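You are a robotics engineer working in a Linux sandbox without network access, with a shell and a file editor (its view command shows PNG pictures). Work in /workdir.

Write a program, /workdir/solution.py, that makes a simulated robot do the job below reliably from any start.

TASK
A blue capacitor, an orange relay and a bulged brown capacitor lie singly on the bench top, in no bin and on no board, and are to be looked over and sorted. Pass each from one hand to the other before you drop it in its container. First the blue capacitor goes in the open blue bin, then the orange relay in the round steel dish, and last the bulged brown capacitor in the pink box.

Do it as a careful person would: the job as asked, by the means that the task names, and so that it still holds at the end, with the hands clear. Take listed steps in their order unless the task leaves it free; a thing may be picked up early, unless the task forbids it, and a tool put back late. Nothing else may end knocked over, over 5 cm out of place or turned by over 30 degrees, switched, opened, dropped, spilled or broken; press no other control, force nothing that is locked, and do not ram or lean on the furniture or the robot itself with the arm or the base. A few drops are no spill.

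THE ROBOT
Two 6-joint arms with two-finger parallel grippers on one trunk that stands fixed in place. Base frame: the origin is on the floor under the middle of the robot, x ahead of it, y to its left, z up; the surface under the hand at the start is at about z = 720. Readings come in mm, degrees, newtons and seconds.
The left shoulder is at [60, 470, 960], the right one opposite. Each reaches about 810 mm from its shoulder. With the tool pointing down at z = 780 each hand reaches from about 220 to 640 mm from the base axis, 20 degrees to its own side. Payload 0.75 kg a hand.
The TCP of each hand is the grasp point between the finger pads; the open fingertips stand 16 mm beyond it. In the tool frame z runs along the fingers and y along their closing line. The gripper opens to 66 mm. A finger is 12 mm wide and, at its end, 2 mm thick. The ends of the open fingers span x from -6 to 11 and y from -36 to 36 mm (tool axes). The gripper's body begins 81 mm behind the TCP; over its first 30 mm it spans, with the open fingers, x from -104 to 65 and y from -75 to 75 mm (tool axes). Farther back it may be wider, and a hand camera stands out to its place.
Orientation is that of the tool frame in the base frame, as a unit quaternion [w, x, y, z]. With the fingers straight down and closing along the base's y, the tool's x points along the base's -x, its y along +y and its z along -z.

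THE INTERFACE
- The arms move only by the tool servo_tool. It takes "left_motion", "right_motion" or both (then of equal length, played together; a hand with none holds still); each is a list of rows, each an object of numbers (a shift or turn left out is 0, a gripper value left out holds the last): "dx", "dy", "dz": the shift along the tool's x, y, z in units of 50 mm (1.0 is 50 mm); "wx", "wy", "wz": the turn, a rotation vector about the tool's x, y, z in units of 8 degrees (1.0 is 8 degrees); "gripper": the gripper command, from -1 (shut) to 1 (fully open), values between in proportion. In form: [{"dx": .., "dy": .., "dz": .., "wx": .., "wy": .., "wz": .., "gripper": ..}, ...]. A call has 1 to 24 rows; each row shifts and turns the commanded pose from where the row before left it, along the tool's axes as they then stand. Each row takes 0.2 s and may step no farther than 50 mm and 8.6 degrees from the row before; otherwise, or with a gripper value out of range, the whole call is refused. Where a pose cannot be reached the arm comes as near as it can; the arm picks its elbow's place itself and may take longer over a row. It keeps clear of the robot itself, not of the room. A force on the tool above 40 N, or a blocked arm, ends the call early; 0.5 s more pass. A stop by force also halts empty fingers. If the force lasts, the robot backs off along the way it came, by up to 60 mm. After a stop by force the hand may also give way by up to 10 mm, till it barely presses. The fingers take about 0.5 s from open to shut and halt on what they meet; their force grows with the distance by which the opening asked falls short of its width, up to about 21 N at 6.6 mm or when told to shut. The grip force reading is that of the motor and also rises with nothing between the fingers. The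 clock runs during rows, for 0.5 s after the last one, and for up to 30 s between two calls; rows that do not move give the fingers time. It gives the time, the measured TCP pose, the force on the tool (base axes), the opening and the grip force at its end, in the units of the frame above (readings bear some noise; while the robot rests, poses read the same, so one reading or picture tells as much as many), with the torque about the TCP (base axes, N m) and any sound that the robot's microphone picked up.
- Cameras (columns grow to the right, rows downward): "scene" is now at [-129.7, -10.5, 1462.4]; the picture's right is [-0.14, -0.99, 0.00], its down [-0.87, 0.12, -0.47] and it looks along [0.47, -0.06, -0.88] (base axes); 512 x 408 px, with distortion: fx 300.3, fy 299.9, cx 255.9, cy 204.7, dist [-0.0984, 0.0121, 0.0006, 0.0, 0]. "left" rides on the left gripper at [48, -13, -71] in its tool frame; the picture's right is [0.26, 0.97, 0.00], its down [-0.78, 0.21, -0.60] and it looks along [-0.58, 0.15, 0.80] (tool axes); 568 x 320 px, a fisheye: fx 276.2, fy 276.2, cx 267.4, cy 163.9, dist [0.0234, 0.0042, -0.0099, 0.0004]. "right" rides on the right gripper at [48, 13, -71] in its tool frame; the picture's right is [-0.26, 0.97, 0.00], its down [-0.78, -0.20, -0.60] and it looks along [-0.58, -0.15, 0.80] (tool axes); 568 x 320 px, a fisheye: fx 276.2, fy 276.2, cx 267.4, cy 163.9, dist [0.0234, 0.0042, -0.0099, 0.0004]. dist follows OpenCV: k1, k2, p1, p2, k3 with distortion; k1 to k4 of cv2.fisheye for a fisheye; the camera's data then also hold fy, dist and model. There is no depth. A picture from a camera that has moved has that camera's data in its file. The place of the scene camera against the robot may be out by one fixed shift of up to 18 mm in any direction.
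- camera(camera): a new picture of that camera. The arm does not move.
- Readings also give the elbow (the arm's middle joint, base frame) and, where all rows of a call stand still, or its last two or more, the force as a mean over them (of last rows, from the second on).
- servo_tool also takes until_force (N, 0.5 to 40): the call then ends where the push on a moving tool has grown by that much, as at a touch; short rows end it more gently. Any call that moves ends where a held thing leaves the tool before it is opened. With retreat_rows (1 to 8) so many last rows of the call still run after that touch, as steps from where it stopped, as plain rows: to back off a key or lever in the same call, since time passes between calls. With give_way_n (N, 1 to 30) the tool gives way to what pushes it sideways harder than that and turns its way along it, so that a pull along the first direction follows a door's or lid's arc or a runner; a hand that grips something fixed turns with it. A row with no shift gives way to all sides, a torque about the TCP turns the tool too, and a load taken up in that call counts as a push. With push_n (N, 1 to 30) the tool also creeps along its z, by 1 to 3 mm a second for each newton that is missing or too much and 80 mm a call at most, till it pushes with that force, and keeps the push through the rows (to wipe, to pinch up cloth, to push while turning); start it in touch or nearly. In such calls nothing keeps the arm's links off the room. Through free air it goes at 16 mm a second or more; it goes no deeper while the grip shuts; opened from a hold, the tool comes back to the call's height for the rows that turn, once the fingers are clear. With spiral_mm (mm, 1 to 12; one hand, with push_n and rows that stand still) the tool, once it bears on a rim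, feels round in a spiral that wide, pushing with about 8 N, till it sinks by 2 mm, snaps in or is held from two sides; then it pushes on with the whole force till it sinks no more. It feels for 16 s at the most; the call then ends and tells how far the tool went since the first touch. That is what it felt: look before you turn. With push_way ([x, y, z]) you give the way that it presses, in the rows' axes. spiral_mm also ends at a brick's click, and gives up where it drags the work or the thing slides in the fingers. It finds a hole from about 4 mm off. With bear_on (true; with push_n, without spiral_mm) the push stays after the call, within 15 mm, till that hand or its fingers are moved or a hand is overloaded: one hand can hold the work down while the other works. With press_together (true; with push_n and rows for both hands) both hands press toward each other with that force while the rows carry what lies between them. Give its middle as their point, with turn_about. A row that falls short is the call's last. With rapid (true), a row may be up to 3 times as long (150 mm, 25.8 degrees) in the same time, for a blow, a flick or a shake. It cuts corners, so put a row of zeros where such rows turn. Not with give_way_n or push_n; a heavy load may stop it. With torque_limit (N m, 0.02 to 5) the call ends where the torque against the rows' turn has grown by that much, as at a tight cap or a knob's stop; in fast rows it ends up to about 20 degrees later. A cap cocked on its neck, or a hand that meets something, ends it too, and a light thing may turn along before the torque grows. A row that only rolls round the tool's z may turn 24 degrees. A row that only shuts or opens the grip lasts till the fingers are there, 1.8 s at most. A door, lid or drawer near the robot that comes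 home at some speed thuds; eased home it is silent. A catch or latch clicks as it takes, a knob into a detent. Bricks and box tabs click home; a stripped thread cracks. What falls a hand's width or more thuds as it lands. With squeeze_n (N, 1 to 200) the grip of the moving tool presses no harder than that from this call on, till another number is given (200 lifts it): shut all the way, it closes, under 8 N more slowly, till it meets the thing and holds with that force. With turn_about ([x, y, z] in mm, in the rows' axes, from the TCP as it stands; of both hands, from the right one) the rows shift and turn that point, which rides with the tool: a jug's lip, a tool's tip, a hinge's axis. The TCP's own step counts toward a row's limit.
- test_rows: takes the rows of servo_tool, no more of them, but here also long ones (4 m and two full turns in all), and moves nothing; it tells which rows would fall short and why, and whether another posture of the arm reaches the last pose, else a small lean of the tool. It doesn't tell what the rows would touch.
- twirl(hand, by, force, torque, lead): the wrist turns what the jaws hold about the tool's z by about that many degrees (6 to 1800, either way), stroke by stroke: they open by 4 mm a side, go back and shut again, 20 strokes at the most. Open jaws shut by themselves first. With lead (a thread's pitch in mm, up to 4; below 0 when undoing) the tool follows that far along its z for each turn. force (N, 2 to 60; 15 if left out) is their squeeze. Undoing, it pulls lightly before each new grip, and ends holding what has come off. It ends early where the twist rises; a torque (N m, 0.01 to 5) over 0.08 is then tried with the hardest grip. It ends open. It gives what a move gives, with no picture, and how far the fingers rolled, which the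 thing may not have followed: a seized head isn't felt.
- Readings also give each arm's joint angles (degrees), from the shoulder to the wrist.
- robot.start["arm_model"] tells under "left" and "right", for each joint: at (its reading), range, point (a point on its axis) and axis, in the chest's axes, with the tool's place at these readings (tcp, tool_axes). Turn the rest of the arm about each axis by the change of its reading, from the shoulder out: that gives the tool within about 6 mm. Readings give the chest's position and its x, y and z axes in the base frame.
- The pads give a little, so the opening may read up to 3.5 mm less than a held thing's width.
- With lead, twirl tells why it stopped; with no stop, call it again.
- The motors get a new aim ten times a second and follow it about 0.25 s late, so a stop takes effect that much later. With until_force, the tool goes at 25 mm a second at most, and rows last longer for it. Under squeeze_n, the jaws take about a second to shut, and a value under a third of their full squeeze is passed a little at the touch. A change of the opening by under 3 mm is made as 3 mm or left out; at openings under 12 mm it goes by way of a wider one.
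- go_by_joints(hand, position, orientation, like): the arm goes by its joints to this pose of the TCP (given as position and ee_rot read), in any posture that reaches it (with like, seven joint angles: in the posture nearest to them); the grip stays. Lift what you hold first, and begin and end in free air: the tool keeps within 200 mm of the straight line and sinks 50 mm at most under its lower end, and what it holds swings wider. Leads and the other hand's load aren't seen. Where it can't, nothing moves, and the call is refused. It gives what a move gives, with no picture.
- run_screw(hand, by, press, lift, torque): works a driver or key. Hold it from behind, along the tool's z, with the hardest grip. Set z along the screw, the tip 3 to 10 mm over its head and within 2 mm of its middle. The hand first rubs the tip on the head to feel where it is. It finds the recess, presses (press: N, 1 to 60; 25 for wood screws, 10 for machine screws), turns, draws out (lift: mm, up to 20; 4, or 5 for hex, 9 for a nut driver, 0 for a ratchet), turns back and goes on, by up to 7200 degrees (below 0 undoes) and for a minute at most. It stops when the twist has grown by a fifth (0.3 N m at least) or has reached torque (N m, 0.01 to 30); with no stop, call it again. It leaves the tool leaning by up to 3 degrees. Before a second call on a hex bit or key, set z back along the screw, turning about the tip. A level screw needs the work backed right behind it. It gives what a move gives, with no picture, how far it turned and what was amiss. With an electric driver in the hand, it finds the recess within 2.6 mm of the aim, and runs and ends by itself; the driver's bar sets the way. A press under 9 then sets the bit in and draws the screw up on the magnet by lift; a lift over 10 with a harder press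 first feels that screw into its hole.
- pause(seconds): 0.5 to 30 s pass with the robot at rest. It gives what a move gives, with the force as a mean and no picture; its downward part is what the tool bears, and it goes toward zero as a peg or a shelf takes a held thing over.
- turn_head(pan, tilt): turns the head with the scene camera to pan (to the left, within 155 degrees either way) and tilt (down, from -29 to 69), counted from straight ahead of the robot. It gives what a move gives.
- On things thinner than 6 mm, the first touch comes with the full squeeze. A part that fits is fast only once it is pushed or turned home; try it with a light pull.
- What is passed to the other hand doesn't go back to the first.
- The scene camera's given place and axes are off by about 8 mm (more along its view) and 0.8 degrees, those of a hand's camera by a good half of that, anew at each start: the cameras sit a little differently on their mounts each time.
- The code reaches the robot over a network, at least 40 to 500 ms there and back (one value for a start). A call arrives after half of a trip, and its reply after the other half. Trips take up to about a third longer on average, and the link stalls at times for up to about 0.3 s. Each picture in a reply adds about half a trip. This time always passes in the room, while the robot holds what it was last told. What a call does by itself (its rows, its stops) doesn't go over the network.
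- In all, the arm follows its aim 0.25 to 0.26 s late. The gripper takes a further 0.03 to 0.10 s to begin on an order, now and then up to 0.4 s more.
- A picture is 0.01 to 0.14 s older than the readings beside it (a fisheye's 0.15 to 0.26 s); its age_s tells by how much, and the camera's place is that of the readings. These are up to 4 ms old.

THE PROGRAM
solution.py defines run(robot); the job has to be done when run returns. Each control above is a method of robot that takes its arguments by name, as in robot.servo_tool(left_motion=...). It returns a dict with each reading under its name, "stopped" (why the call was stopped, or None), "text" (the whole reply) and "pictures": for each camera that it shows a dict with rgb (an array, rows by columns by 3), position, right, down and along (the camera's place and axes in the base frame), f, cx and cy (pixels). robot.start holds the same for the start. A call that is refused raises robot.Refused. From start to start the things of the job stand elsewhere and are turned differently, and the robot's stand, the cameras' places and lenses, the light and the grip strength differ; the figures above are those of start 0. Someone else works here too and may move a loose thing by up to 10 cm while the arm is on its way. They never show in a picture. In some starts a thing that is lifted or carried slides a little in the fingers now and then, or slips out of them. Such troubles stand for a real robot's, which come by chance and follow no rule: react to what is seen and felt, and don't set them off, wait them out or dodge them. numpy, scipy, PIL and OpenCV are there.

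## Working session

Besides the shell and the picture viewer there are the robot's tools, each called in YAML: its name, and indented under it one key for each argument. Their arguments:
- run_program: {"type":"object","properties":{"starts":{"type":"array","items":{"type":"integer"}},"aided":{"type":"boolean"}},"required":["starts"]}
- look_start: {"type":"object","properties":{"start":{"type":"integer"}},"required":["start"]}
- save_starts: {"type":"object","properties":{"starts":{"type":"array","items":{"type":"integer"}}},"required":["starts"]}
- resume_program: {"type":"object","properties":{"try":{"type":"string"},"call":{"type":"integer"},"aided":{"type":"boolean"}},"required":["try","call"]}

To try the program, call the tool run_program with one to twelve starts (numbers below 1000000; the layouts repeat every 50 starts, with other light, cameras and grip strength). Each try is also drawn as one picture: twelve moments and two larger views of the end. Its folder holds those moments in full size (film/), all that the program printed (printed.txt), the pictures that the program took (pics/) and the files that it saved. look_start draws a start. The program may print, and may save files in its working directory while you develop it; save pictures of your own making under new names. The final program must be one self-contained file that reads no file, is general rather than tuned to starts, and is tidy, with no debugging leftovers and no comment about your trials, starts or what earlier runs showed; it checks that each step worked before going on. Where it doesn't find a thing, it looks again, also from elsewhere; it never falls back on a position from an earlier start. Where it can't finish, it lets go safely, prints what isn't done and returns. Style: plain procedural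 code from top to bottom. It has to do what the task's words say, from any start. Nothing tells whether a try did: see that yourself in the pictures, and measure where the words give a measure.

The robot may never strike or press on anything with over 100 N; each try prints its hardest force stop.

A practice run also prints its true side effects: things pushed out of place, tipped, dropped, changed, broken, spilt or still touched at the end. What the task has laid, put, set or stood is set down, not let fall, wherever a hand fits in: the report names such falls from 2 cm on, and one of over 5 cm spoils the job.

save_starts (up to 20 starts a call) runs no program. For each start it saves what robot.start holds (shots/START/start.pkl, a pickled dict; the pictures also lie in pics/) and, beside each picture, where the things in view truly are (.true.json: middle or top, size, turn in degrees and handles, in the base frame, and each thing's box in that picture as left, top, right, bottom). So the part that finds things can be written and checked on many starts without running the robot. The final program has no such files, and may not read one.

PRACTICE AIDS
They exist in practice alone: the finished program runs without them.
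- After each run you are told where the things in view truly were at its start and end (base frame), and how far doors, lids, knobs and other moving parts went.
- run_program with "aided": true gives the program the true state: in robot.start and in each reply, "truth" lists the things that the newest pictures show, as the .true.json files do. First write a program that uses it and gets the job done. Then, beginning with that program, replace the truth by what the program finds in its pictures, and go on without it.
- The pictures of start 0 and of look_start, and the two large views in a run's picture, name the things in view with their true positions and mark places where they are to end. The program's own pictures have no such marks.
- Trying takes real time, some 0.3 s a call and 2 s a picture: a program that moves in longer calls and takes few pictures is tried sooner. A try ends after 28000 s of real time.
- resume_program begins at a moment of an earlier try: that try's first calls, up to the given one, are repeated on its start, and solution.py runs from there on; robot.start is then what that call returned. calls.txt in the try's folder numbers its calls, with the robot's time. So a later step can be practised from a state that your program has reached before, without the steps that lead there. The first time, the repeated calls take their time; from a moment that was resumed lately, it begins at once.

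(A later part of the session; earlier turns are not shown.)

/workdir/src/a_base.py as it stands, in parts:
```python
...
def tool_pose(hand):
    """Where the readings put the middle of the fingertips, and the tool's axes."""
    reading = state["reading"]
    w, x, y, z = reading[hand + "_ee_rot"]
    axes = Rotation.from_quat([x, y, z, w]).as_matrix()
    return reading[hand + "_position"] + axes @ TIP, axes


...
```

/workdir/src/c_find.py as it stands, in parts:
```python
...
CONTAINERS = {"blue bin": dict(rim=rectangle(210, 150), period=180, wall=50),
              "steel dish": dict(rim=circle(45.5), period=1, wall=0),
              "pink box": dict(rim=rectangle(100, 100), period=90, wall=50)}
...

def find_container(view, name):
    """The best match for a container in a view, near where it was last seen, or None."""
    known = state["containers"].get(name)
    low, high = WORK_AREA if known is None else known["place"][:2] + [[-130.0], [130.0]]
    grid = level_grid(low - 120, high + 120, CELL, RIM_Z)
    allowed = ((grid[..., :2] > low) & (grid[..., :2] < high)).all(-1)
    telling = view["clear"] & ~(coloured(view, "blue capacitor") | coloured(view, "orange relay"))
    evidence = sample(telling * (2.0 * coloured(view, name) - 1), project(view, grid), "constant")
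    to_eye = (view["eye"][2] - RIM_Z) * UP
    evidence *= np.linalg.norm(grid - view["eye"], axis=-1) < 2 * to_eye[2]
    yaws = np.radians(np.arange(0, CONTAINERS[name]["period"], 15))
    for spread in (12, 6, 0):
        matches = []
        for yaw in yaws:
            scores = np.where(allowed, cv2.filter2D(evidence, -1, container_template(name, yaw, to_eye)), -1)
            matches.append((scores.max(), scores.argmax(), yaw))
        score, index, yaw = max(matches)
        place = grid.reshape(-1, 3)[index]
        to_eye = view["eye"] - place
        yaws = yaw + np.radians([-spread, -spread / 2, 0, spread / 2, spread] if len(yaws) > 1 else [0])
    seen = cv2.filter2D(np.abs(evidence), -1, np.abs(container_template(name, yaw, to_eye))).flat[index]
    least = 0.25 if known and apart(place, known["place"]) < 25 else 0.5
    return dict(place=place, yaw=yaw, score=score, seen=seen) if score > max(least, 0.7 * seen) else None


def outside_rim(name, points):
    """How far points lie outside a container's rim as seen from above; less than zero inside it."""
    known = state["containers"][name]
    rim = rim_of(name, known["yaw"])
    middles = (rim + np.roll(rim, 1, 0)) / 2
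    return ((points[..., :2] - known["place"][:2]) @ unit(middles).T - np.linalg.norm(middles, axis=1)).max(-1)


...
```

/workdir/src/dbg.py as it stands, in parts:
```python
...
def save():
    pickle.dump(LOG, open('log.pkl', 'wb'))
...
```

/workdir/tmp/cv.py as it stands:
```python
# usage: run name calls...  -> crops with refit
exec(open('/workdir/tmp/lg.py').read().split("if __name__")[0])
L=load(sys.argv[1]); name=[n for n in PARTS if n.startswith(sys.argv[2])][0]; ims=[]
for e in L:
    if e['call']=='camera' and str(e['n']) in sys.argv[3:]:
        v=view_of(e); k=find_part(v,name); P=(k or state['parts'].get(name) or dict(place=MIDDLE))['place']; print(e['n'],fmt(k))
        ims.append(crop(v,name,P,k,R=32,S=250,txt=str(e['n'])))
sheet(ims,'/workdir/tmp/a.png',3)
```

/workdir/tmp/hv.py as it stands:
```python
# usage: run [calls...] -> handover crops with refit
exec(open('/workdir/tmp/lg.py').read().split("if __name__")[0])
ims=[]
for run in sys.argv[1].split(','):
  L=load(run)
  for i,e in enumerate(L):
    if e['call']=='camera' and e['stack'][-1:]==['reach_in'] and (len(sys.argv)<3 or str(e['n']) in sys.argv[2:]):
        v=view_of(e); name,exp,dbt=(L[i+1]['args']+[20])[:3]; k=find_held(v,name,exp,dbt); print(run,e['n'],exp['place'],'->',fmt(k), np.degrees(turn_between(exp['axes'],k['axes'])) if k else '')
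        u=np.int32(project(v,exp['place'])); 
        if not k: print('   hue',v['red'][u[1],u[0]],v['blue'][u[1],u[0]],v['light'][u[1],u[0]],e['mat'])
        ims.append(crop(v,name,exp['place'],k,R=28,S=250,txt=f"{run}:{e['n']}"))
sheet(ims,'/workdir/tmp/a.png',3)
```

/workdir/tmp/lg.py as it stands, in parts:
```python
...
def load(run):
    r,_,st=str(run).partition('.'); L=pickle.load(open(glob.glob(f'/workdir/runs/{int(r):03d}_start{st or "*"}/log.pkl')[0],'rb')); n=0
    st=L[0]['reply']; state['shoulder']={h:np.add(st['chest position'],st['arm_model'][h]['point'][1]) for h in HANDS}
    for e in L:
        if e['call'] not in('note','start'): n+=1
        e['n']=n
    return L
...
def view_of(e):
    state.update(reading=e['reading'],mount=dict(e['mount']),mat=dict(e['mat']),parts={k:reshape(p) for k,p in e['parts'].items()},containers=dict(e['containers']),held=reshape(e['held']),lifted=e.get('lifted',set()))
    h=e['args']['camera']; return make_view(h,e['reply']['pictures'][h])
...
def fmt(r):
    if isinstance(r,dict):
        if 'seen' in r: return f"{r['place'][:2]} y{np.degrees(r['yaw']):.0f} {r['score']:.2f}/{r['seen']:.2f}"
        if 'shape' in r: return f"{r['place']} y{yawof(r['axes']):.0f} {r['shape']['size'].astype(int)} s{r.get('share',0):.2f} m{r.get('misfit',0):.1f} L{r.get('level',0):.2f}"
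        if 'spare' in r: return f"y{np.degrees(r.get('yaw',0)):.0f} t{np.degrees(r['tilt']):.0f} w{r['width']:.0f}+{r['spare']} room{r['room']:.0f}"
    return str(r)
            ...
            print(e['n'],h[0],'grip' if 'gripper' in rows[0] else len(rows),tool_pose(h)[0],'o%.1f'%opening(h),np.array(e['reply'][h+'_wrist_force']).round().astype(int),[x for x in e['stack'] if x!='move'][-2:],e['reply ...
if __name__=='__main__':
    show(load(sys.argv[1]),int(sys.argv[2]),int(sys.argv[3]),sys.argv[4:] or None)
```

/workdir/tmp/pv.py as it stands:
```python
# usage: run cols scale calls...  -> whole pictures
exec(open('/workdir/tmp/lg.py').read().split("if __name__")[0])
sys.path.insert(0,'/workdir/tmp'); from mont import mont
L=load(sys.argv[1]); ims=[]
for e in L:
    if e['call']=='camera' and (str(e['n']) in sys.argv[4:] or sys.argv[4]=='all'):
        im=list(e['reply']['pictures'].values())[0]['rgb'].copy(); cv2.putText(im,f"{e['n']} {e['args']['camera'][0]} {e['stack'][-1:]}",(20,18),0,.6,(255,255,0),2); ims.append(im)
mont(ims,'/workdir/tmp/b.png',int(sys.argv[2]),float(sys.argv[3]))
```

run_program:
  starts: [1,2,4,5,6,7]

```text
start 1: the program ran to its end; ended at 514 s after 407 calls; force stops 0; side effects: none; picture: runs/014_start1/film.png
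truly, at the start (base frame, mm): blue capacitor middle [276.0, -110.0, 729.0], turned -90.0 degrees; blue parts bin middle [311.0, 250.0, 745.0], turned 108.0 degrees; orange relay middle [320.0, -56.0, 727.0], turned -60.0 degrees; steel dish middle [440.0, -15.0, 745.0], turned -97.0 degrees; bulged brown capacitor middle [256.0, 0.0, 729.0], turned -90.0 degrees; pink antistatic box middle [376.0, -170.0, 745.0], turned 105.0 degrees; parts scale tare button middle [504.0, 185.0, 739.0], slid to -0.0 (shut 0.0, open 2.0); flux remover spray button middle [620.0, 85.0, 862.0], slid to -0.0 (shut 0.0, open 3.0); board brush middle [510.0, 80.0, 736.0], turned 0.0 degrees; flux remover can middle [620.0, 85.0, 785.0], turned -90.0 degrees; parts scale middle [590.0, 240.0, 729.0], turned -90.0 degrees; job card middle [540.0, -80.0, 720.0], turned -93.0 degrees; label printer switch middle [700.0, 13.0, 789.0], turned to 0.0 degrees (shut 0.0, open 60.0); print button middle [700.0, -43.0, 784.0], slid to -0.0 (shut 0.0, open 3.0)
truly, at the end (base frame, mm): blue capacitor middle [337.0, 225.0, 733.0], turned 135.0 degrees; blue parts bin middle [311.0, 250.0, 745.0], turned 108.0 degrees; orange relay middle [320.0, -56.0, 727.0], turned -60.0 degrees; steel dish middle [440.0, -15.0, 745.0], turned -97.0 degrees; bulged brown capacitor middle [256.0, 0.0, 729.0], turned -90.0 degrees; pink antistatic box middle [376.0, -170.0, 745.0], turned 105.0 degrees; sponge middle [530.0, -260.0, 736.0]; blue wiping cloth middle [432.0, -642.0, 801.0], its own corners [[310.0, -516.0, 801.0], [305.0, -755.0, 802.0], [547.0, -762.0, 801.0], [551.0, -523.0, 801.0]], 100% lying open; parts scale tare button middle [504.0, 185.0, 739.0], slid to -0.0 (shut 0.0, open 2.0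); blue capacitor middle [537.0, 535.0, 742.0], turned -90.0 degrees; red control board middle [525.0, 560.0, 727.0], turned -90.0 degrees; parts scale middle [590.0, 240.0, 729.0], turned -90.0 degrees; top cabinet drawer middle [424.0, -640.0, 670.0], slid to 0.0 (shut 0.0, open 420.0); board brush middle [510.0, 80.0, 736.0], turned 0.0 degrees; red bottle cap middle [720.0, -470.0, 943.0], turned -90.0 degrees; flux remover spray button middle [620.0, 85.0, 862.0], slid to -0.0 (shut 0.0, open 3.0)
truly, parts that move: parts scale tare button slides from 0 (shut) to 2 (open) mm: -0 at the start, -0 to -0 on the way, -0 at the end; flux remover spray button slides from 0 (shut) to 3 (open) mm: -0 at the start, -0 to -0 on the way, -0 at the end; label printer switch turns from 0 (shut) to 60 (open) degrees: 0 at the start, 0 to 0 on the way, 0 at the end; print button slides from 0 (shut) to 3 (open) mm: -0 at the start, -0 to -0 on the way, -0 at the end; board tester switch turns from 0 (shut) to 60 (open) degrees: 0 at the start, 0 to 0 on the way, 0 at the end; top cabinet drawer slides from 0 (shut) to 420 (open) mm: 0 at the start, 0 to 0 on the way, 0 at the end; green start button slides from 0 (shut) to 3 (open) mm: -0 at the start, -0 to -0 on the way, -0 at the end
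F put_in ['left', 'blue c', 'blue b'] ['sort_part'] 64
F put_in ['left', 'blue c', 'blue b'] ['sort_part'] 105
F put_in ['left', 'blue c', 'blue b'] ['sort_part'] 148
F put_in ['left', 'blue c', 'blue b'] ['sort_part'] 191
F put_in ['left', 'blue c', 'blue b'] ['sort_part'] 232
F put_in ['left', 'blue c', 'blue b'] ['sort_part'] 275
F put_in ['left', 'blue c', 'blue b'] ['sort_part'] 318
F search ['blue c'] ['hover'] 405
Not done: the blue capacitor is not known to be in the blue bin.
Not done: the orange relay is not known to be in the steel dish.
Not done: the brown capacitor is not known to be in the pink box.
calls 407 t 513.9

start 2: the program ran to its end; ended at 316 s after 198 calls; force stops 1, the hardest at 40 N; side effects: none; picture: runs/014_start2/film.png
truly, at the start (base frame, mm): blue capacitor middle [326.0, -60.0, 729.0], turned -90.0 degrees; blue parts bin middle [359.0, 247.0, 745.0], turned -157.0 degrees; orange relay middle [370.0, -6.0, 727.0], turned -60.0 degrees; steel dish middle [479.0, -13.0, 745.0], turned -38.0 degrees; bulged brown capacitor middle [306.0, 50.0, 729.0], turned -90.0 degrees; pink antistatic box middle [456.0, -237.0, 745.0], turned 97.0 degrees; parts scale tare button middle [554.0, 235.0, 739.0], slid to -0.0 (shut 0.0, open 2.0); flux remover spray button middle [670.0, 135.0, 862.0], slid to -0.0 (shut 0.0, open 3.0); board brush middle [560.0, 130.0, 736.0], turned 0.0 degrees; flux remover can middle [670.0, 135.0, 785.0], turned -90.0 degrees; parts scale middle [640.0, 290.0, 729.0], turned -90.0 degrees; sponge middle [580.0, -210.0, 736.0]; job card middle [590.0, -30.0, 720.0], turned -93.0 degrees; label printer switch middle [750.0, 63.0, 789.0], turned to 0.0 degrees (shut 0.0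, open 60.0)
truly, at the end (base frame, mm): blue capacitor middle [358.0, 248.0, 733.0], turned 146.0 degrees; blue parts bin middle [359.0, 247.0, 745.0], turned -157.0 degrees; orange relay middle [493.0, -9.0, 731.0], turned 37.0 degrees; steel dish middle [479.0, -13.0, 745.0], turned -38.0 degrees; bulged brown capacitor middle [471.0, -228.0, 733.0], turned -147.0 degrees; pink antistatic box middle [456.0, -237.0, 745.0], turned 97.0 degrees; blue wiping cloth middle [482.0, -592.0, 801.0], its own corners [[360.0, -466.0, 801.0], [355.0, -705.0, 802.0], [597.0, -712.0, 801.0], [601.0, -473.0, 801.0]], 100% lying open; parts scale tare button middle [554.0, 235.0, 739.0], slid to -0.0 (shut 0.0, open 2.0); sponge middle [580.0, -210.0, 736.0]; top cabinet drawer middle [474.0, -590.0, 670.0], slid to 0.0 (shut 0.0, open 420.0); board brush middle [560.0, 130.0, 736.0], turned 0.0 degrees; parts scale middle [640.0, 290.0, 729.0], turned -90.0 degrees; red control board middle [575.0, 610.0, 727.0], turned -90.0 degrees
truly, parts that move: parts scale tare button slides from 0 (shut) to 2 (open) mm: -0 at the start, -0 to -0 on the way, -0 at the end; flux remover spray button slides from 0 (shut) to 3 (open) mm: -0 at the start, -0 to -0 on the way, -0 at the end; label printer switch turns from 0 (shut) to 60 (open) degrees: 0 at the start, 0 to 0 on the way, 0 at the end; top cabinet drawer slides from 0 (shut) to 420 (open) mm: 0 at the start, 0 to 0 on the way, 0 at the end; green start button slides from 0 (shut) to 3 (open) mm: -0 at the start, -0 to -0 on the way, -0 at the end; print button slides from 0 (shut) to 3 (open) mm: -0 at the start, -0 to -0 on the way, -0 at the end
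The blue capacitor is in the blue bin.
The orange relay is in the steel dish.
STOP 127 ['sort_part', 'pick'] stopped in row 1 (left hand): the force on the tool passed its limit a
F find_held ['brown '] ['reach_in'] 133
F find_held ['brown '] ['reach_in'] 137
F find_held ['brown '] ['reach_in'] 140
F hand_over ['left', 'brown '] ['sort_part'] 141
The brown capacitor is in the pink box.
calls 198 t 315.6

start 4: the program ran to its end; ended at 986 s after 593 calls; force stops 0; side effects: relay is still touched; picture: runs/014_start4/film.png
truly, at the start (base frame, mm): blue capacitor middle [326.0, -60.0, 729.0], turned -90.0 degrees; blue parts bin middle [324.0, 177.0, 745.0], turned -170.0 degrees; orange relay middle [370.0, -6.0, 727.0], turned -60.0 degrees; steel dish middle [470.0, -30.0, 745.0], turned 28.0 degrees; bulged brown capacitor middle [306.0, 50.0, 729.0], turned -90.0 degrees; pink antistatic box middle [297.0, -168.0, 745.0], turned 91.0 degrees; sponge middle [580.0, -210.0, 736.0]; job card middle [590.0, -30.0, 720.0], turned -93.0 degrees; blue ink pad middle [690.0, -85.0, 726.0], turned -90.0 degrees; tub lid middle [750.0, -210.0, 776.0], turned -90.0 degrees; board brush middle [560.0, 130.0, 736.0], turned 0.0 degrees; flux remover spray button middle [670.0, 135.0, 862.0], slid to -0.0 (shut 0.0, open 3.0); parts scale tare button middle [554.0, 235.0, 739.0], slid to -0.0 (shut 0.0, open 2.0)
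truly, at the end (base frame, mm): blue capacitor middle [326.0, 173.0, 733.0], turned 131.0 degrees; blue parts bin middle [324.0, 177.0, 745.0], turned -170.0 degrees; orange relay middle [399.0, -61.0, 888.0], turned 55.0 degrees; steel dish middle [475.0, 36.0, 745.0], turned 24.0 degrees; bulged brown capacitor middle [306.0, 50.0, 729.0], turned -90.0 degrees; pink antistatic box middle [297.0, -168.0, 745.0], turned 91.0 degrees; job card middle [590.0, -30.0, 720.0], turned -93.0 degrees; sponge middle [580.0, -210.0, 736.0]; board brush middle [560.0, 130.0, 736.0], turned 0.0 degrees; flux remover spray button middle [670.0, 135.0, 862.0], slid to -0.0 (shut 0.0, open 3.0); blue ink pad middle [690.0, -85.0, 726.0], turned -90.0 degrees; flux remover can middle [670.0, 135.0, 785.0], turned -90.0 degrees; parts scale tare button middle [554.0, 235.0, 739.0], slid to -0.0 (shut 0.0, open 2.0); label printer switch middle [750.0, 63.0, 789.0], turned to 0.0 degrees (shut 0.0, open 60.0); tub lid middle [750.0, -210.0, 776.0], turned -90.0 degrees; parts scale middle [640.0, 290.0, 729.0], turned -90.0 degrees
truly, parts that move: flux remover spray button slides from 0 (shut) to 3 (open) mm: -0 at the start, -0 to -0 on the way, -0 at the end; parts scale tare button slides from 0 (shut) to 2 (open) mm: -0 at the start, -0 to -0 on the way, -0 at the end; top cabinet drawer slides from 0 (shut) to 420 (open) mm: 0 at the start, 0 to 0 on the way, 0 at the end; label printer switch turns from 0 (shut) to 60 (open) degrees: 0 at the start, 0 to 0 on the way, 0 at the end; print button slides from 0 (shut) to 3 (open) mm: -0 at the start, -0 to -0 on the way, -0 at the end; green start button slides from 0 (shut) to 3 (open) mm: -0 at the start, -0 to -0 on the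 way, -0 at the end
The blue capacitor is in the blue bin.
F search ['steel '] ['put_in'] 104
F put_in ['right', 'orange', 'steel '] ['sort_part'] 229
F put_in ['right', 'orange', 'steel '] ['sort_part'] 350
F put_in ['right', 'orange', 'steel '] ['sort_part'] 474
, rows[first:first + 24]) for first in range(0, len(rows), 24)):
               ~~~~~^^^^^^^^^^^^^^^^^^^^^^^^^^^^^^
  File "solution.py", line 175, in servo
    state["reading"] = state["robot"].servo_tool(**{hand + "_motion": rows})
                       ~~~~~~~~~~~~~~~~~~~~~~~~~^^^^^^^^^^^^^^^^^^^^^^^^^^^^
  File "solution.py", line 1125, in g
    if len(LOG) > 2500: raise RuntimeError('too many calls')
                        ^^^^^^^^^^^^^^^^^^^^^^^^^^^^^^^^^^^^
RuntimeError: too many calls

calls 593 t 985.4

start 5: the program ran to its end; ended at 287 s after 193 calls; force stops 1, the hardest at 40 N; side effects: none; picture: runs/014_start5/film.png
truly, at the start (base frame, mm): blue capacitor middle [326.0, -60.0, 729.0], turned -90.0 degrees; blue parts bin middle [333.0, 195.0, 745.0], turned 171.0 degrees; orange relay middle [370.0, -6.0, 727.0], turned -60.0 degrees; steel dish middle [469.0, -50.0, 745.0], turned 122.0 degrees; bulged brown capacitor middle [306.0, 50.0, 729.0], turned -90.0 degrees; pink antistatic box middle [378.0, -207.0, 745.0], turned -10.0 degrees; board brush middle [560.0, 130.0, 736.0], turned 0.0 degrees; parts scale tare button middle [554.0, 235.0, 739.0], slid to -0.0 (shut 0.0, open 2.0); flux remover spray button middle [670.0, 135.0, 862.0], slid to -0.0 (shut 0.0, open 3.0); flux remover can middle [670.0, 135.0, 785.0], turned -90.0 degrees; job card middle [590.0, -30.0, 720.0], turned -93.0 degrees; parts scale middle [640.0, 290.0, 729.0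], turned -90.0 degrees; sponge middle [580.0, -210.0, 736.0]; label printer switch middle [750.0, 63.0, 789.0], turned to 0.0 degrees (shut 0.0, open 60.0); print button middle [750.0, 7.0, 784.0], slid to -0.0 (shut 0.0, open 3.0); blue ink pad middle [690.0, -85.0, 726.0], turned -90.0 degrees
truly, at the end (base frame, mm): blue capacitor middle [337.0, 194.0, 733.0], turned 133.0 degrees; blue parts bin middle [333.0, 195.0, 745.0], turned 171.0 degrees; orange relay middle [475.0, -50.0, 731.0], turned 41.0 degrees; steel dish middle [469.0, -50.0, 745.0], turned 122.0 degrees; bulged brown capacitor middle [395.0, -197.0, 733.0], turned 37.0 degrees; pink antistatic box middle [378.0, -207.0, 745.0], turned -10.0 degrees; blue wiping cloth middle [482.0, -592.0, 801.0], its own corners [[359.0, -466.0, 801.0], [355.0, -705.0, 802.0], [596.0, -712.0, 801.0], [601.0, -473.0, 801.0]], 100% lying open; sponge middle [580.0, -210.0, 736.0]; top cabinet drawer middle [474.0, -590.0, 670.0], slid to 0.0 (shut 0.0, open 420.0); parts scale middle [640.0, 290.0, 729.0], turned -90.0 degrees; board brush middle [560.0, 130.0, 736.0], turned 0.0 degrees; blue capacitor middle [587.0, 585.0, 742.0], turned -90.0 degrees; red control board middle [575.0, 610.0, 727.0], turned -90.0 degrees
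truly, parts that move: parts scale tare button slides from 0 (shut) to 2 (open) mm: -0 at the start, -0 to -0 on the way, -0 at the end; flux remover spray button slides from 0 (shut) to 3 (open) mm: -0 at the start, -0 to -0 on the way, -0 at the end; label printer switch turns from 0 (shut) to 60 (open) degrees: 0 at the start, 0 to 0 on the way, 0 at the end; print button slides from 0 (shut) to 3 (open) mm: -0 at the start, -0 to -0 on the way, -0 at the end; top cabinet drawer slides from 0 (shut) to 420 (open) mm: 0 at the start, 0 to 0 on the way, 0 at the end; green start button slides from 0 (shut) to 3 (open) mm: -0 at the start, -0 to -0 on the way, -0 at the end
The blue capacitor is in the blue bin.
The orange relay is in the steel dish.
STOP 112 ['sort_part', 'pick'] stopped in row 1 (left hand): the force on the tool passed its limit a
F find_held ['brown '] ['reach_in'] 118
F find_held ['brown '] ['reach_in'] 121
F find_held ['brown '] ['reach_in'] 124
F hand_over ['left', 'brown '] ['sort_part'] 125
The brown capacitor is in the pink box.
calls 193 t 287.2

start 6: the program ran to its end; ended at 236 s after 142 calls; force stops 0; side effects: none; picture: runs/014_start6/film.png
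truly, at the start (base frame, mm): blue capacitor middle [326.0, -110.0, 729.0], turned -90.0 degrees; blue parts bin middle [365.0, 196.0, 745.0], turned 145.0 degrees; orange relay middle [370.0, -56.0, 727.0], turned -60.0 degrees; steel dish middle [479.0, -76.0, 745.0], turned -84.0 degrees; bulged brown capacitor middle [306.0, 0.0, 729.0], turned -90.0 degrees; pink antistatic box middle [398.0, -218.0, 745.0], turned 115.0 degrees; sponge middle [580.0, -260.0, 736.0]; board brush middle [560.0, 80.0, 736.0], turned 0.0 degrees; parts scale tare button middle [554.0, 185.0, 739.0], slid to -0.0 (shut 0.0, open 2.0); flux remover spray button middle [670.0, 85.0, 862.0], slid to -0.0 (shut 0.0, open 3.0); job card middle [590.0, -80.0, 720.0], turned -93.0 degrees; flux remover can middle [670.0, 85.0, 785.0], turned -90.0 degrees; blue ink pad middle [690.0, -135.0, 726.0], turned -90.0 degrees; parts scale middle [640.0, 240.0, 729.0], turned -90.0 degrees; tub lid middle [750.0, -260.0, 776.0], turned -90.0 degrees; print button middle [750.0, -43.0, 784.0], slid to -0.0 (shut 0.0, open 3.0)
truly, at the end (base frame, mm): blue capacitor middle [353.0, 200.0, 733.0], turned -45.0 degrees; blue parts bin middle [365.0, 196.0, 745.0], turned 145.0 degrees; orange relay middle [481.0, -74.0, 731.0], turned -44.0 degrees; steel dish middle [479.0, -76.0, 745.0], turned -84.0 degrees; bulged brown capacitor middle [399.0, -217.0, 733.0], turned 38.0 degrees; pink antistatic box middle [398.0, -218.0, 745.0], turned 115.0 degrees; blue wiping cloth middle [482.0, -642.0, 801.0], its own corners [[359.0, -516.0, 801.0], [355.0, -755.0, 802.0], [596.0, -762.0, 801.0], [601.0, -523.0, 801.0]], 100% lying open; sponge middle [580.0, -260.0, 736.0]; red control board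 middle [575.0, 560.0, 727.0], turned -90.0 degrees; parts scale middle [640.0, 240.0, 729.0], turned -90.0 degrees; top cabinet drawer middle [474.0, -640.0, 670.0], slid to 0.0 (shut 0.0, open 420.0); board brush middle [560.0, 80.0, 736.0], turned 0.0 degrees
truly, parts that move: parts scale tare button slides from 0 (shut) to 2 (open) mm: -0 at the start, -0 to -0 on the way, -0 at the end; flux remover spray button slides from 0 (shut) to 3 (open) mm: -0 at the start, -0 to -0 on the way, -0 at the end; print button slides from 0 (shut) to 3 (open) mm: -0 at the start, -0 to -0 on the way, -0 at the end; top cabinet drawer slides from 0 (shut) to 420 (open) mm: 0 at the start, 0 to 0 on the way, 0 at the end; green start button slides from 0 (shut) to 3 (open) mm: -0 at the start, -0 to -0 on the way, -0 at the end; label printer switch turns from 0 (shut) to 60 (open) degrees: 0 at the start, 0 to 0 on the way, 0 at the end
The blue capacitor is in the blue bin.
The orange relay is in the steel dish.
The brown capacitor is in the pink box.
calls 142 t 235.4

start 7: the program ran to its end; ended at 275 s after 174 calls; force stops 0; side effects: none; picture: runs/014_start7/film.png
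truly, at the start (base frame, mm): blue capacitor middle [326.0, -60.0, 729.0], turned -90.0 degrees; blue parts bin middle [330.0, 222.0, 745.0], turned 53.0 degrees; orange relay middle [370.0, -6.0, 727.0], turned -60.0 degrees; steel dish middle [498.0, -38.0, 745.0], turned -84.0 degrees; bulged brown capacitor middle [306.0, 50.0, 729.0], turned -90.0 degrees; pink antistatic box middle [411.0, -187.0, 745.0], turned -19.0 degrees; parts scale tare button middle [554.0, 235.0, 739.0], slid to -0.0 (shut 0.0, open 2.0); board brush middle [560.0, 130.0, 736.0], turned 0.0 degrees; flux remover spray button middle [670.0, 135.0, 862.0], slid to -0.0 (shut 0.0, open 3.0); flux remover can middle [670.0, 135.0, 785.0], turned -90.0 degrees; parts scale middle [640.0, 290.0, 729.0], turned -90.0 degrees; job card middle [590.0, -30.0, 720.0], turned -93.0 degrees
truly, at the end (base frame, mm): blue capacitor middle [332.0, 219.0, 733.0], turned 133.0 degrees; blue parts bin middle [330.0, 222.0, 745.0], turned 53.0 degrees; orange relay middle [504.0, -33.0, 731.0], turned -142.0 degrees; steel dish middle [498.0, -38.0, 745.0], turned -84.0 degrees; bulged brown capacitor middle [297.0, 195.0, 733.0], turned 136.0 degrees; pink antistatic box middle [411.0, -187.0, 745.0], turned -19.0 degrees; blue wiping cloth middle [482.0, -592.0, 801.0], its own corners [[360.0, -466.0, 801.0], [355.0, -705.0, 802.0], [597.0, -712.0, 801.0], [601.0, -473.0, 801.0]], 100% lying open; parts scale tare button middle [554.0, 235.0, 739.0], slid to -0.0 (shut 0.0, open 2.0); sponge middle [580.0, -210.0, 736.0]; top cabinet drawer middle [474.0, -590.0, 670.0], slid to 0.0 (shut 0.0, open 420.0); parts scale middle [640.0, 290.0, 729.0], turned -90.0 degrees; board brush middle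 [560.0, 130.0, 736.0], turned 0.0 degrees; red control board middle [575.0, 610.0, 727.0], turned -90.0 degrees; flux remover spray button middle [670.0, 135.0, 862.0], slid to -0.0 (shut 0.0, open 3.0)
truly, parts that move: parts scale tare button slides from 0 (shut) to 2 (open) mm: -0 at the start, -0 to -0 on the way, -0 at the end; flux remover spray button slides from 0 (shut) to 3 (open) mm: -0 at the start, -0 to -0 on the way, -0 at the end; green start button slides from 0 (shut) to 3 (open) mm: -0 at the start, -0 to -0 on the way, -0 at the end; top cabinet drawer slides from 0 (shut) to 420 (open) mm: 0 at the start, 0 to 0 on the way, 0 at the end; label printer switch turns from 0 (shut) to 60 (open) degrees: 0 at the start, 0 to 0 on the way, 0 at the end; print button slides from 0 (shut) to 3 (open) mm: -0 at the start, -0 to -0 on the way, -0 at the end
The blue capacitor is in the blue bin.
The orange relay is in the steel dish.
STOP 134 ['sort_part', 'hand_over'] stopped in row 1 (right hand): the held thing left the tool; the comma
F put_in ['right', 'brown ', 'pink b'] ['sort_part'] 137
F search ['brown '] ['sort_part'] 172
Not done: the brown capacitor is not known to be in the pink box.
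calls 174 t 275.0
```

```bash
cd /workdir; python tmp/lg.py 14.1 38 68 "blue bin" | cut -c1-120 | grep -E "look|find_c|put_in \["; echo; python tmp/lg.py 14.2 118 133 "brown capacitor" | cut -c1-150; python tmp/lg.py 14.5 108 113 "brown capacitor" | cut -c1-120; echo; python tmp/lg.py 14.7 112 136 "brown capacitor" | cut -c1-250
```

```text
42 look left ['put_in']
44 look left ['search']
46 look left ['search']
      find_container ['blue bin'] [302. 254.] y111 0.50/0.56
48 look left ['put_in']
      find_container ['blue bin'] [306. 254.] y111 0.45/0.50
50 look left ['put_in']
      find_container ['blue bin'] [304. 264.] y108 0.35/0.40
52 look left ['put_in']
      find_container ['blue bin'] [308. 258.] y108 0.35/0.38
54 look left ['put_in']
      find_container ['blue bin'] [306. 264.] y108 0.35/0.40
56 look left ['put_in']
      find_container ['blue bin'] [308. 258.] y108 0.35/0.38
58 look left ['put_in']
      find_container ['blue bin'] [306. 264.] y108 0.36/0.40
60 look left ['put_in']
      find_container ['blue bin'] [308. 258.] y108 0.35/0.38
62 look left ['put_in']
      find_container ['blue bin'] [306. 264.] y108 0.35/0.39
64 look left ['put_in']
      find_container ['blue bin'] [308. 256.] y111 0.35/0.37
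      put_in ['left', 'blue capacitor', 'blue bin'] False
67 look left ['set_down']
      find_container ['blue bin'] [298. 264.] y111 0.64/0.69

118 l grip [279.8  46.9 794.7] o35.9 [ 2 -1  4] ['sort_part', 'pick'] 
119 l 4 [296.5  54.7 766. ] o35.9 [ 4 -4  5] ['descend', 'settle'] 
120 look left ['descend']
      find_part ['brown capacitor'] [308.7  52.3 725. ] y-3 [28 18 18] s0.82 m0.5 L0.34
121 l 3 [306.3  52.6 739.5] o35.9 [-8 12  4] ['descend', 'settle'] 
122 l 2 [303.5  52.9 737.1] o35.9 [-4 10  4] ['descend', 'settle'] 
123 look left ['descend']
      find_part ['brown capacitor'] [308.6  52.1 723.8] y-4 [28 18 18] s0.77 m0.5 L0.31
124 l 4 [304.3  51.4 720. ] o36.9 [-10  13  15] ['descend', 'lower'] 
125 l 2 [305.3  49.6 719.9] o37.0 [-12  10  16] ['descend', 'lower'] 
126 l 2 [305.6  49.5 719.9] o36.7 [-6 -6 19] ['descend', 'lower'] 
      lower ['left'] True
      descend ['left', 'brown capacitor'] True
127 l grip [309.3  52.7 719.7] o21.3 [-1  2 -2] ['sort_part', 'pick'] stopped in row 1 (left hand): the force on the tool passed its limit at 40 N (th
128 l 8 [308.8  54.3 826.1] o21.5 [ 1  0 -9] ['sort_part', 'pick'] 
      pick ['left', 'brown capacitor'] y-3 t-6 w18+18 room40
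129 r 22 [ 335.4 -147.2  940.4] o65.9 [4 0 6] ['sort_part', 'hand_over'] 
130 l 17 [335.7   3.2 895.6] o21.5 [ 11  -7 -10] ['sort_part', 'hand_over'] 
131 l 3 [336.   -1.  870.8] o21.5 [-7  7  8] ['hand_over', 'settle'] 
132 r 4 [337.  -87.6 873.2] o65.9 [-9 -8  6] ['reach_in', 'settle'] 
133 look right ['reach_in']
      find_held ['brown capacitor'] None
      reach_in ['right', 'brown capacitor'] None
108 look left ['descend']
      find_part ['brown capacitor'] [309.4  51.3 723.2] y1 [28 18 18] s0.77 m0.9 L0.22
109 l 4 [309.3  50.  721.2] o37.0 [-11  14  15] ['descend', 'lower'] 
110 l 2 [309.7  48.7 721.3] o35.1 [-12  16  13] ['descend', 'lower'] 
111 l 2 [309.8  48.3 721.3] o35.9 [-3 -5 16] ['descend', 'lower'] 
      lower ['left'] True
      descend ['left', 'brown capacitor'] True
112 l grip [311.   51.3 721.3] o19.2 [-1  0  1] ['sort_part', 'pick'] stopped in row 1 (left hand): the force on the too
113 l 7 [294.8  51.3 825.7] o20.4 [ 3 -4 -8] ['sort_part', 'pick'] 
      pick ['left', 'brown capacitor'] y2 t-12 w18+18 room15

112 l 4 [306.1  59.3 775.7] o45.8 [-8 14  5] ['descend', 'settle'] 
113 l 2 [304.8  60.7 772.6] o45.8 [-6 12  3] ['descend', 'settle'] 
114 look left ['descend']
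      find_part ['brown capacitor'] [304.9  51.5 728.8] y-174 [28 18 18] s0.81 m0.8 L0.35
115 l 4 [303.8  55.5 740. ] o45.8 [-8 13  5] ['descend', 'settle'] 
116 look left ['descend']
      find_part ['brown capacitor'] [305.2  51.4 729.1] y-175 [28 18 18] s0.72 m0.6 L0.35
117 l 3 [305.6  51.5 722.4] o45.8 [-6 11  6] ['descend', 'lower'] 
      lower ['left'] True
      descend ['left', 'brown capacitor'] True
118 l grip [305.7  51.2 722.4] o27.2 [-6 10  5] ['sort_part', 'pick'] 
119 l 7 [303.7  53.4 819.4] o27.2 [-1  2 -9] ['sort_part', 'pick'] 
      pick ['left', 'brown capacitor'] y-83 t0 w28+18 room16
120 r 22 [ 335.8 -147.1  941. ] o65.9 [ 4 -1  6] ['sort_part', 'hand_over'] 
121 l 16 [335.1  -0.8 896.4] o27.2 [ 11  -8 -11] ['sort_part', 'hand_over'] 
122 l 3 [335.8  -0.6 875. ] o27.2 [-10   7   7] ['hand_over', 'settle'] 
123 l 2 [335.2  -0.2 868.6] o27.2 [-10   8   6] ['hand_over', 'settle'] 
124 r 4 [336.1 -84.8 870.8] o65.9 [-8 -8  7] ['reach_in', 'settle'] 
125 look right ['reach_in']
      find_held ['brown capacitor'] [335.4 -12.4 866.6] y-130 [28 18 18] s1.00 m0.5 L0.00
126 r 2 [334.4 -58.  868.3] o65.9 [-8 -7  5] ['reach_in', 'settle'] 
127 look right ['reach_in']
      find_held ['brown capacitor'] [334.7  -9.5 867.6] y-131 [28 18 18] s0.98 m0.5 L0.00
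128 r 2 [335.1 -30.2 868. ] o65.9 [-8 -9  6] ['reach_in', 'settle'] 
129 look right ['reach_in']
      find_held ['brown capacitor'] [335.2  -5.8 868. ] y-131 [28 18 18] s0.98 m0.5 L0.00
130 r 4 [334.5   1.2 865. ] o65.9 [-7 -9  5] ['reach_in', 'settle'] 
131 r 3 [336.2   2.5 865.4] o65.9 [ 0 -1 -8] ['reach_in', 'settle'] 
132 r 2 [334.1   1.8 867. ] o65.9 [ 10   9 -10] ['reach_in', 'settle'] 
      reach_in ['right', 'brown capacitor'] [335.2  -5.8 868. ] y-131 [28 18 18] s0.98 m0.5 L0.00
133 r grip [336.    0.7 867.1] o16.5 [ 9  7 -3] ['sort_part', 'hand_over'] 
134 l grip [335.7  -0.4 868.1] o65.9 [ 0  0 -1] ['sort_part', 'hand_over'] stopped in row 1 (right hand): the held thing left the tool; the commanded pose is now the measured one
135 l 4 [338.2  76.3 892.6] o65.9 [ 10  -8 -11] ['sort_part', 'hand_over'] 
      hand_over ['left', 'brown capacitor'] True
136 l 17 [300.1 370.6 937.4] o65.9 [13 -4  2] ['put_in', 'park'] 
```

```bash
cd /workdir; python tmp/hv.py 14.2 133 >/dev/null; cp tmp/a.png tmp/c.png; python tmp/hv.py 14.7 $(python tmp/lg.py 14.7 112 136 | grep "look.*reach_in" | cut -d' ' -f1); cp tmp/a.png tmp/d.png; python tmp/cv.py 14.2 br $(python tmp/lg.py 14.2 115 127 | grep "look" | tail -3| cut -d' ' -f1);  cat > tmp/st.py <<'E'
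from PIL import Image
import numpy as np,sys
a=[np.array(Image.open(f'/workdir/tmp/{n}.png').convert('RGB')) for n in sys.argv[1]]
W=max(x.shape[1] for x in a)
Image.fromarray(np.vstack([np.pad(x,((0,0),(0,W-x.shape[1]),(0,0))) for x in a])).save('/workdir/tmp/a.png')
E
python tmp/pv.py 14.2 3 0.88 133 137; python tmp/st.py abd
```

```text
14.7 125 [335.    6.4 870. ] -> [335.4 -12.4 866.6] y-130 [28 18 18] s1.00 m0.5 L0.00 [  2.5   1.2 -11.5]
14.7 127 [335.4 -12.4 866.6] -> [334.7  -9.5 867.6] y-131 [28 18 18] s0.98 m0.5 L0.00 [ 0.   0.6 -0.8]
14.7 129 [334.7  -9.5 867.6] -> [335.2  -5.8 868. ] y-131 [28 18 18] s0.98 m0.5 L0.00 [ 0.1 -0.4  0.5]
117 [310.6  53.5 723.5] y-3 [28 18 18] s0.85 m0.3 L0.33
120 [308.7  52.3 725. ] y-3 [28 18 18] s0.82 m0.5 L0.34
123 [308.6  52.1 723.8] y-4 [28 18 18] s0.77 m0.5 L0.31
```

View /workdir/tmp/a.png

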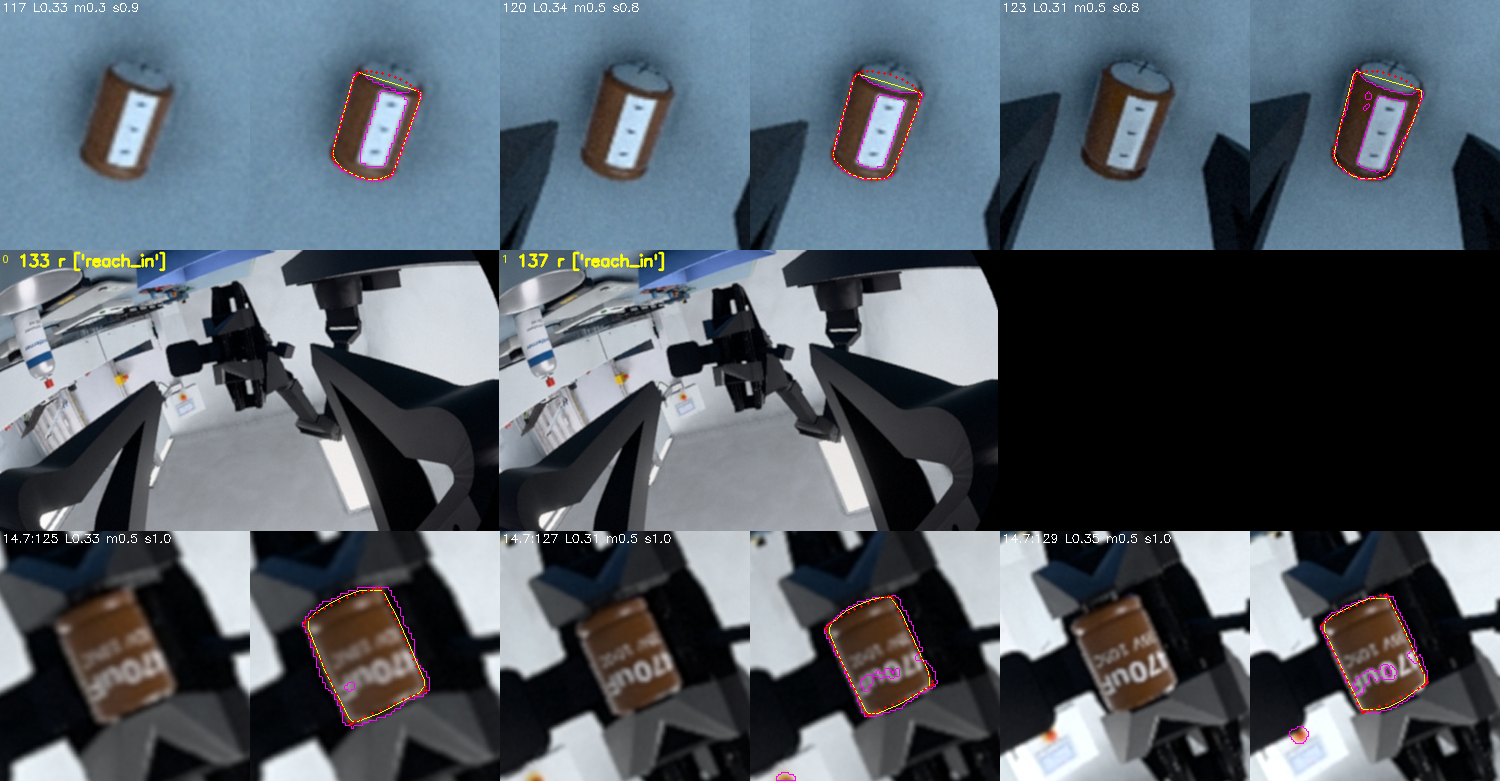

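```bash
cd /workdir; python tmp/lg.py 14.4 60 125 "steel dish" | cut -c1-100 | grep -E -B1 "look|find_c|put_in \[" | grep -v "^--" | awk '/look/{printf "%s look %s %s ", $1,$3,$4; next} /find_c/{print $0; next} {printf "\n%s %s %s %s %s | ", $1,$2,$4,$5,$6}' | cut -c1-150 | grep look | head -24; python tmp/pv.py 14.4 3 0.88 $(python tmp/lg.py 14.4 84 125 | grep "look" | cut -d' ' -f1 | head -6)
```

```text
61 l [361.9 -20.9 795.6] | 62 look left ['hover'] 
64 l [358.6 -16.7 772.4] | 65 look left ['descend'] 
66 l [362.2 -13.4 742.2] | 67 look left ['descend'] 
74 r [ 356.4 -109.1 | 75 look right ['reach_in'] 
76 r [366.7 -71.3 875.3] | 77 look right ['reach_in'] 
78 r [366. -46.2 877.9] | 79 look right ['reach_in'] 
87 r [448.8 -61.1 835.5] | 88 look right ['put_in'] 
89 r [444.4 -66.5 839.1] | 90 look right ['search'] 
91 r [420.2 -90.6 911.1] | 92 look right ['search'] 
93 r [ 251.9 -110.3 | 94 look right ['search'] 
95 r [ 364.6 -167. | 96 look right ['search'] 
97 r [250.2 20.8 934.1] | 98 look right ['search'] 
99 r [ 328.7 -202.6 | 100 look right ['search'] 
101 r [ 301. -329.2 | 102 look right ['search'] 
103 r [278.8 -39.3 929.6] | 104 look right ['search'] 
105 r [ 249.7 -112. | 106 look right ['set_down'] 
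113 r [322.1 -18.1 843.5] | 114 look right ['search'] 
115 r [339.7 1.8 793.9] | 116 look right ['hover'] 
120 r [333. -4. 776.8] | 121 look right ['descend'] 
124 r [331. 4.4 741.4] | 125 look right ['descend'] 
```

View /workdir/tmp/b.png

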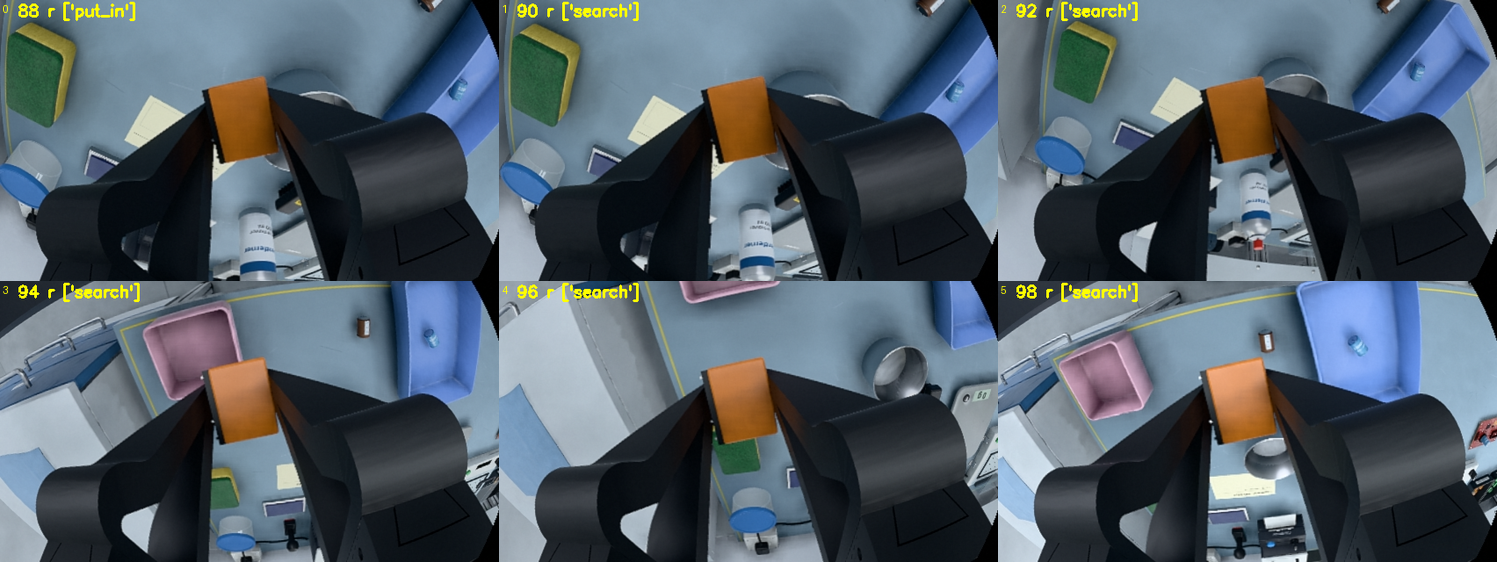

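```bash
cd /workdir; cat > tmp/cs.py <<'E'
# container scores without threshold: run name a b
exec(open('/workdir/tmp/lg.py').read().split("if __name__")[0])
src=open('/workdir/src/c_find.py').read(); src=src[src.index('def find_container'):src.index('def outside_rim')]
exec(src.replace('def find_container','def raw').replace('if score > max(least, 0.7 * seen) else None',''))
if __name__=='__main__':
  L=load(sys.argv[1]); name=[n for n in CONTAINERS if n.startswith(sys.argv[2])][0]
  for e in L:
    if e['call']=='camera' and int(sys.argv[3])<=e['n']<=int(sys.argv[4]) and e['stack'][-1:]!=['reach_in']:
        v=view_of(e); print(e['n'],e['stack'][-1:],tool_pose(e['args']['camera'])[0].round(),fmt(raw(v,name)),'OK' if find_container(v,name) else '')
E
python tmp/cs.py 14.4 st 0 175; python tmp/pv.py 14.4 3 0.88 $(python tmp/lg.py 14.4 128 175 | grep "look" | cut -d' ' -f1 | head -3)
```

```text
6 [] [250. 111. 935.] [630. 132.] y0 0.35/0.61 
8 [] [366. 169. 937.] [602. 242.] y0 0.47/0.97 
12 [] [ 251. -109.  939.] [466. -42.] y0 0.63/0.77 OK
14 [] [ 362. -167.  934.] [460. -50.] y0 0.24/0.36 
17 ['hover'] [297. -61. 794.] [ 340. -164.] y0 0.19/0.33 
20 ['descend'] [312. -60. 773.] [ 346. -128.] y0 0.19/0.33 
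22 ['descend'] [319. -60. 741.] [352. -16.] y0 0.15/0.26 
44 ['put_in'] [307. 168. 848.] [480. -28.] y0 0.15/0.22 
47 ['put_in'] [321. 173. 785.] [346.  72.] y0 0.10/0.16 
55 ['search'] [305. 193. 845.] [338.  10.] y0 0.12/0.26 
57 ['search'] [293. 201. 922.] [476. -34.] y0 0.68/0.94 OK
59 ['search'] [250. 111. 933.] [358.   2.] y0 0.19/0.33 
62 ['hover'] [362. -21. 796.] [472.  34.] y0 0.44/0.70 
65 ['descend'] [359. -17. 772.] [424. -52.] y0 0.19/0.30 
67 ['descend'] [362. -13. 742.] [414. -50.] y0 0.16/0.28 
88 ['put_in'] [449. -61. 836.] [538. -38.] y0 0.15/0.28 
90 ['search'] [444. -67. 839.] [540. -44.] y0 0.16/0.25 
92 ['search'] [420. -91. 911.] [478.  38.] y0 0.23/0.27 
94 ['search'] [ 252. -110.  937.] [ 348. -112.] y0 0.12/0.16 
96 ['search'] [ 365. -167.  935.] [480.  38.] y0 0.35/0.48 
98 ['search'] [250.  21. 934.] [466.  26.] y0 0.29/0.50 
100 ['search'] [ 329. -203.  937.] [ 352. -128.] y0 0.17/0.49 
102 ['search'] [ 301. -329.  937.] [388.  94.] y0 0.13/0.19 
104 ['search'] [279. -39. 930.] [474.  26.] y0 0.49/0.65 
106 ['set_down'] [ 250. -112.  935.] [ 376. -146.] y0 0.12/0.15 
114 ['search'] [322. -18. 844.] [474.  30.] y0 0.25/0.38 
116 ['hover'] [340.   2. 794.] [476.  26.] y0 0.24/0.56 
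121 ['descend'] [333.  -4. 777.] [476.  26.] y0 0.15/0.29 
125 ['descend'] [331.   4. 741.] [372.  50.] y0 0.11/0.17 
130 ['put_in'] [453. -56. 845.] [508. -18.] y0 0.20/0.31 
132 ['search'] [443. -70. 836.] [482. -30.] y0 0.22/0.34 
134 ['search'] [422. -92. 911.] [478.  38.] y0 0.21/0.23 
136 ['search'] [ 250. -111.  937.] [ 362. -150.] y0 0.12/0.15 
138 ['search'] [ 367. -170.  934.] [480.  38.] y0 0.38/0.50 
140 ['search'] [250.  21. 934.] [466.  26.] y0 0.31/0.52 
142 ['search'] [ 329. -201.  936.] [408. -86.] y0 0.15/0.22 
144 ['search'] [ 299. -330.  937.] [388.  94.] y0 0.13/0.19 
146 ['search'] [279. -41. 932.] [474.  26.] y0 0.51/0.67 OK
148 ['put_in'] [445. -13. 833.] [476.  34.] y0 0.30/0.38 OK
150 ['put_in'] [469.  27. 789.] [476.  34.] y0 0.31/0.46 
153 ['search'] [433. -17. 829.] [476.  32.] y0 0.21/0.33 
155 ['search'] [396. -63. 884.] [466.  28.] y0 0.22/0.62 
157 ['search'] [ 248. -110.  938.] [366. -52.] y0 0.12/0.18 
159 ['search'] [ 365. -172.  934.] [482.  38.] y0 0.35/0.44 OK
161 ['put_in'] [445.  -5. 828.] [476.  34.] y0 0.30/0.52 
163 ['search'] [434. -19. 818.] [478.  30.] y0 0.16/0.26 
165 ['search'] [403. -58. 883.] [468.  30.] y0 0.27/0.64 
167 ['search'] [ 253. -110.  936.] [370. -54.] y0 0.11/0.18 
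169 ['search'] [ 364. -170.  938.] [482.  38.] y0 0.37/0.48 OK
171 ['put_in'] [446.  -4. 829.] [476.  34.] y0 0.32/0.55 
173 ['search'] [432. -19. 817.] [476.  28.] y0 0.16/0.26 
175 ['search'] [401. -59. 884.] [468.  30.] y0 0.29/0.63 
```

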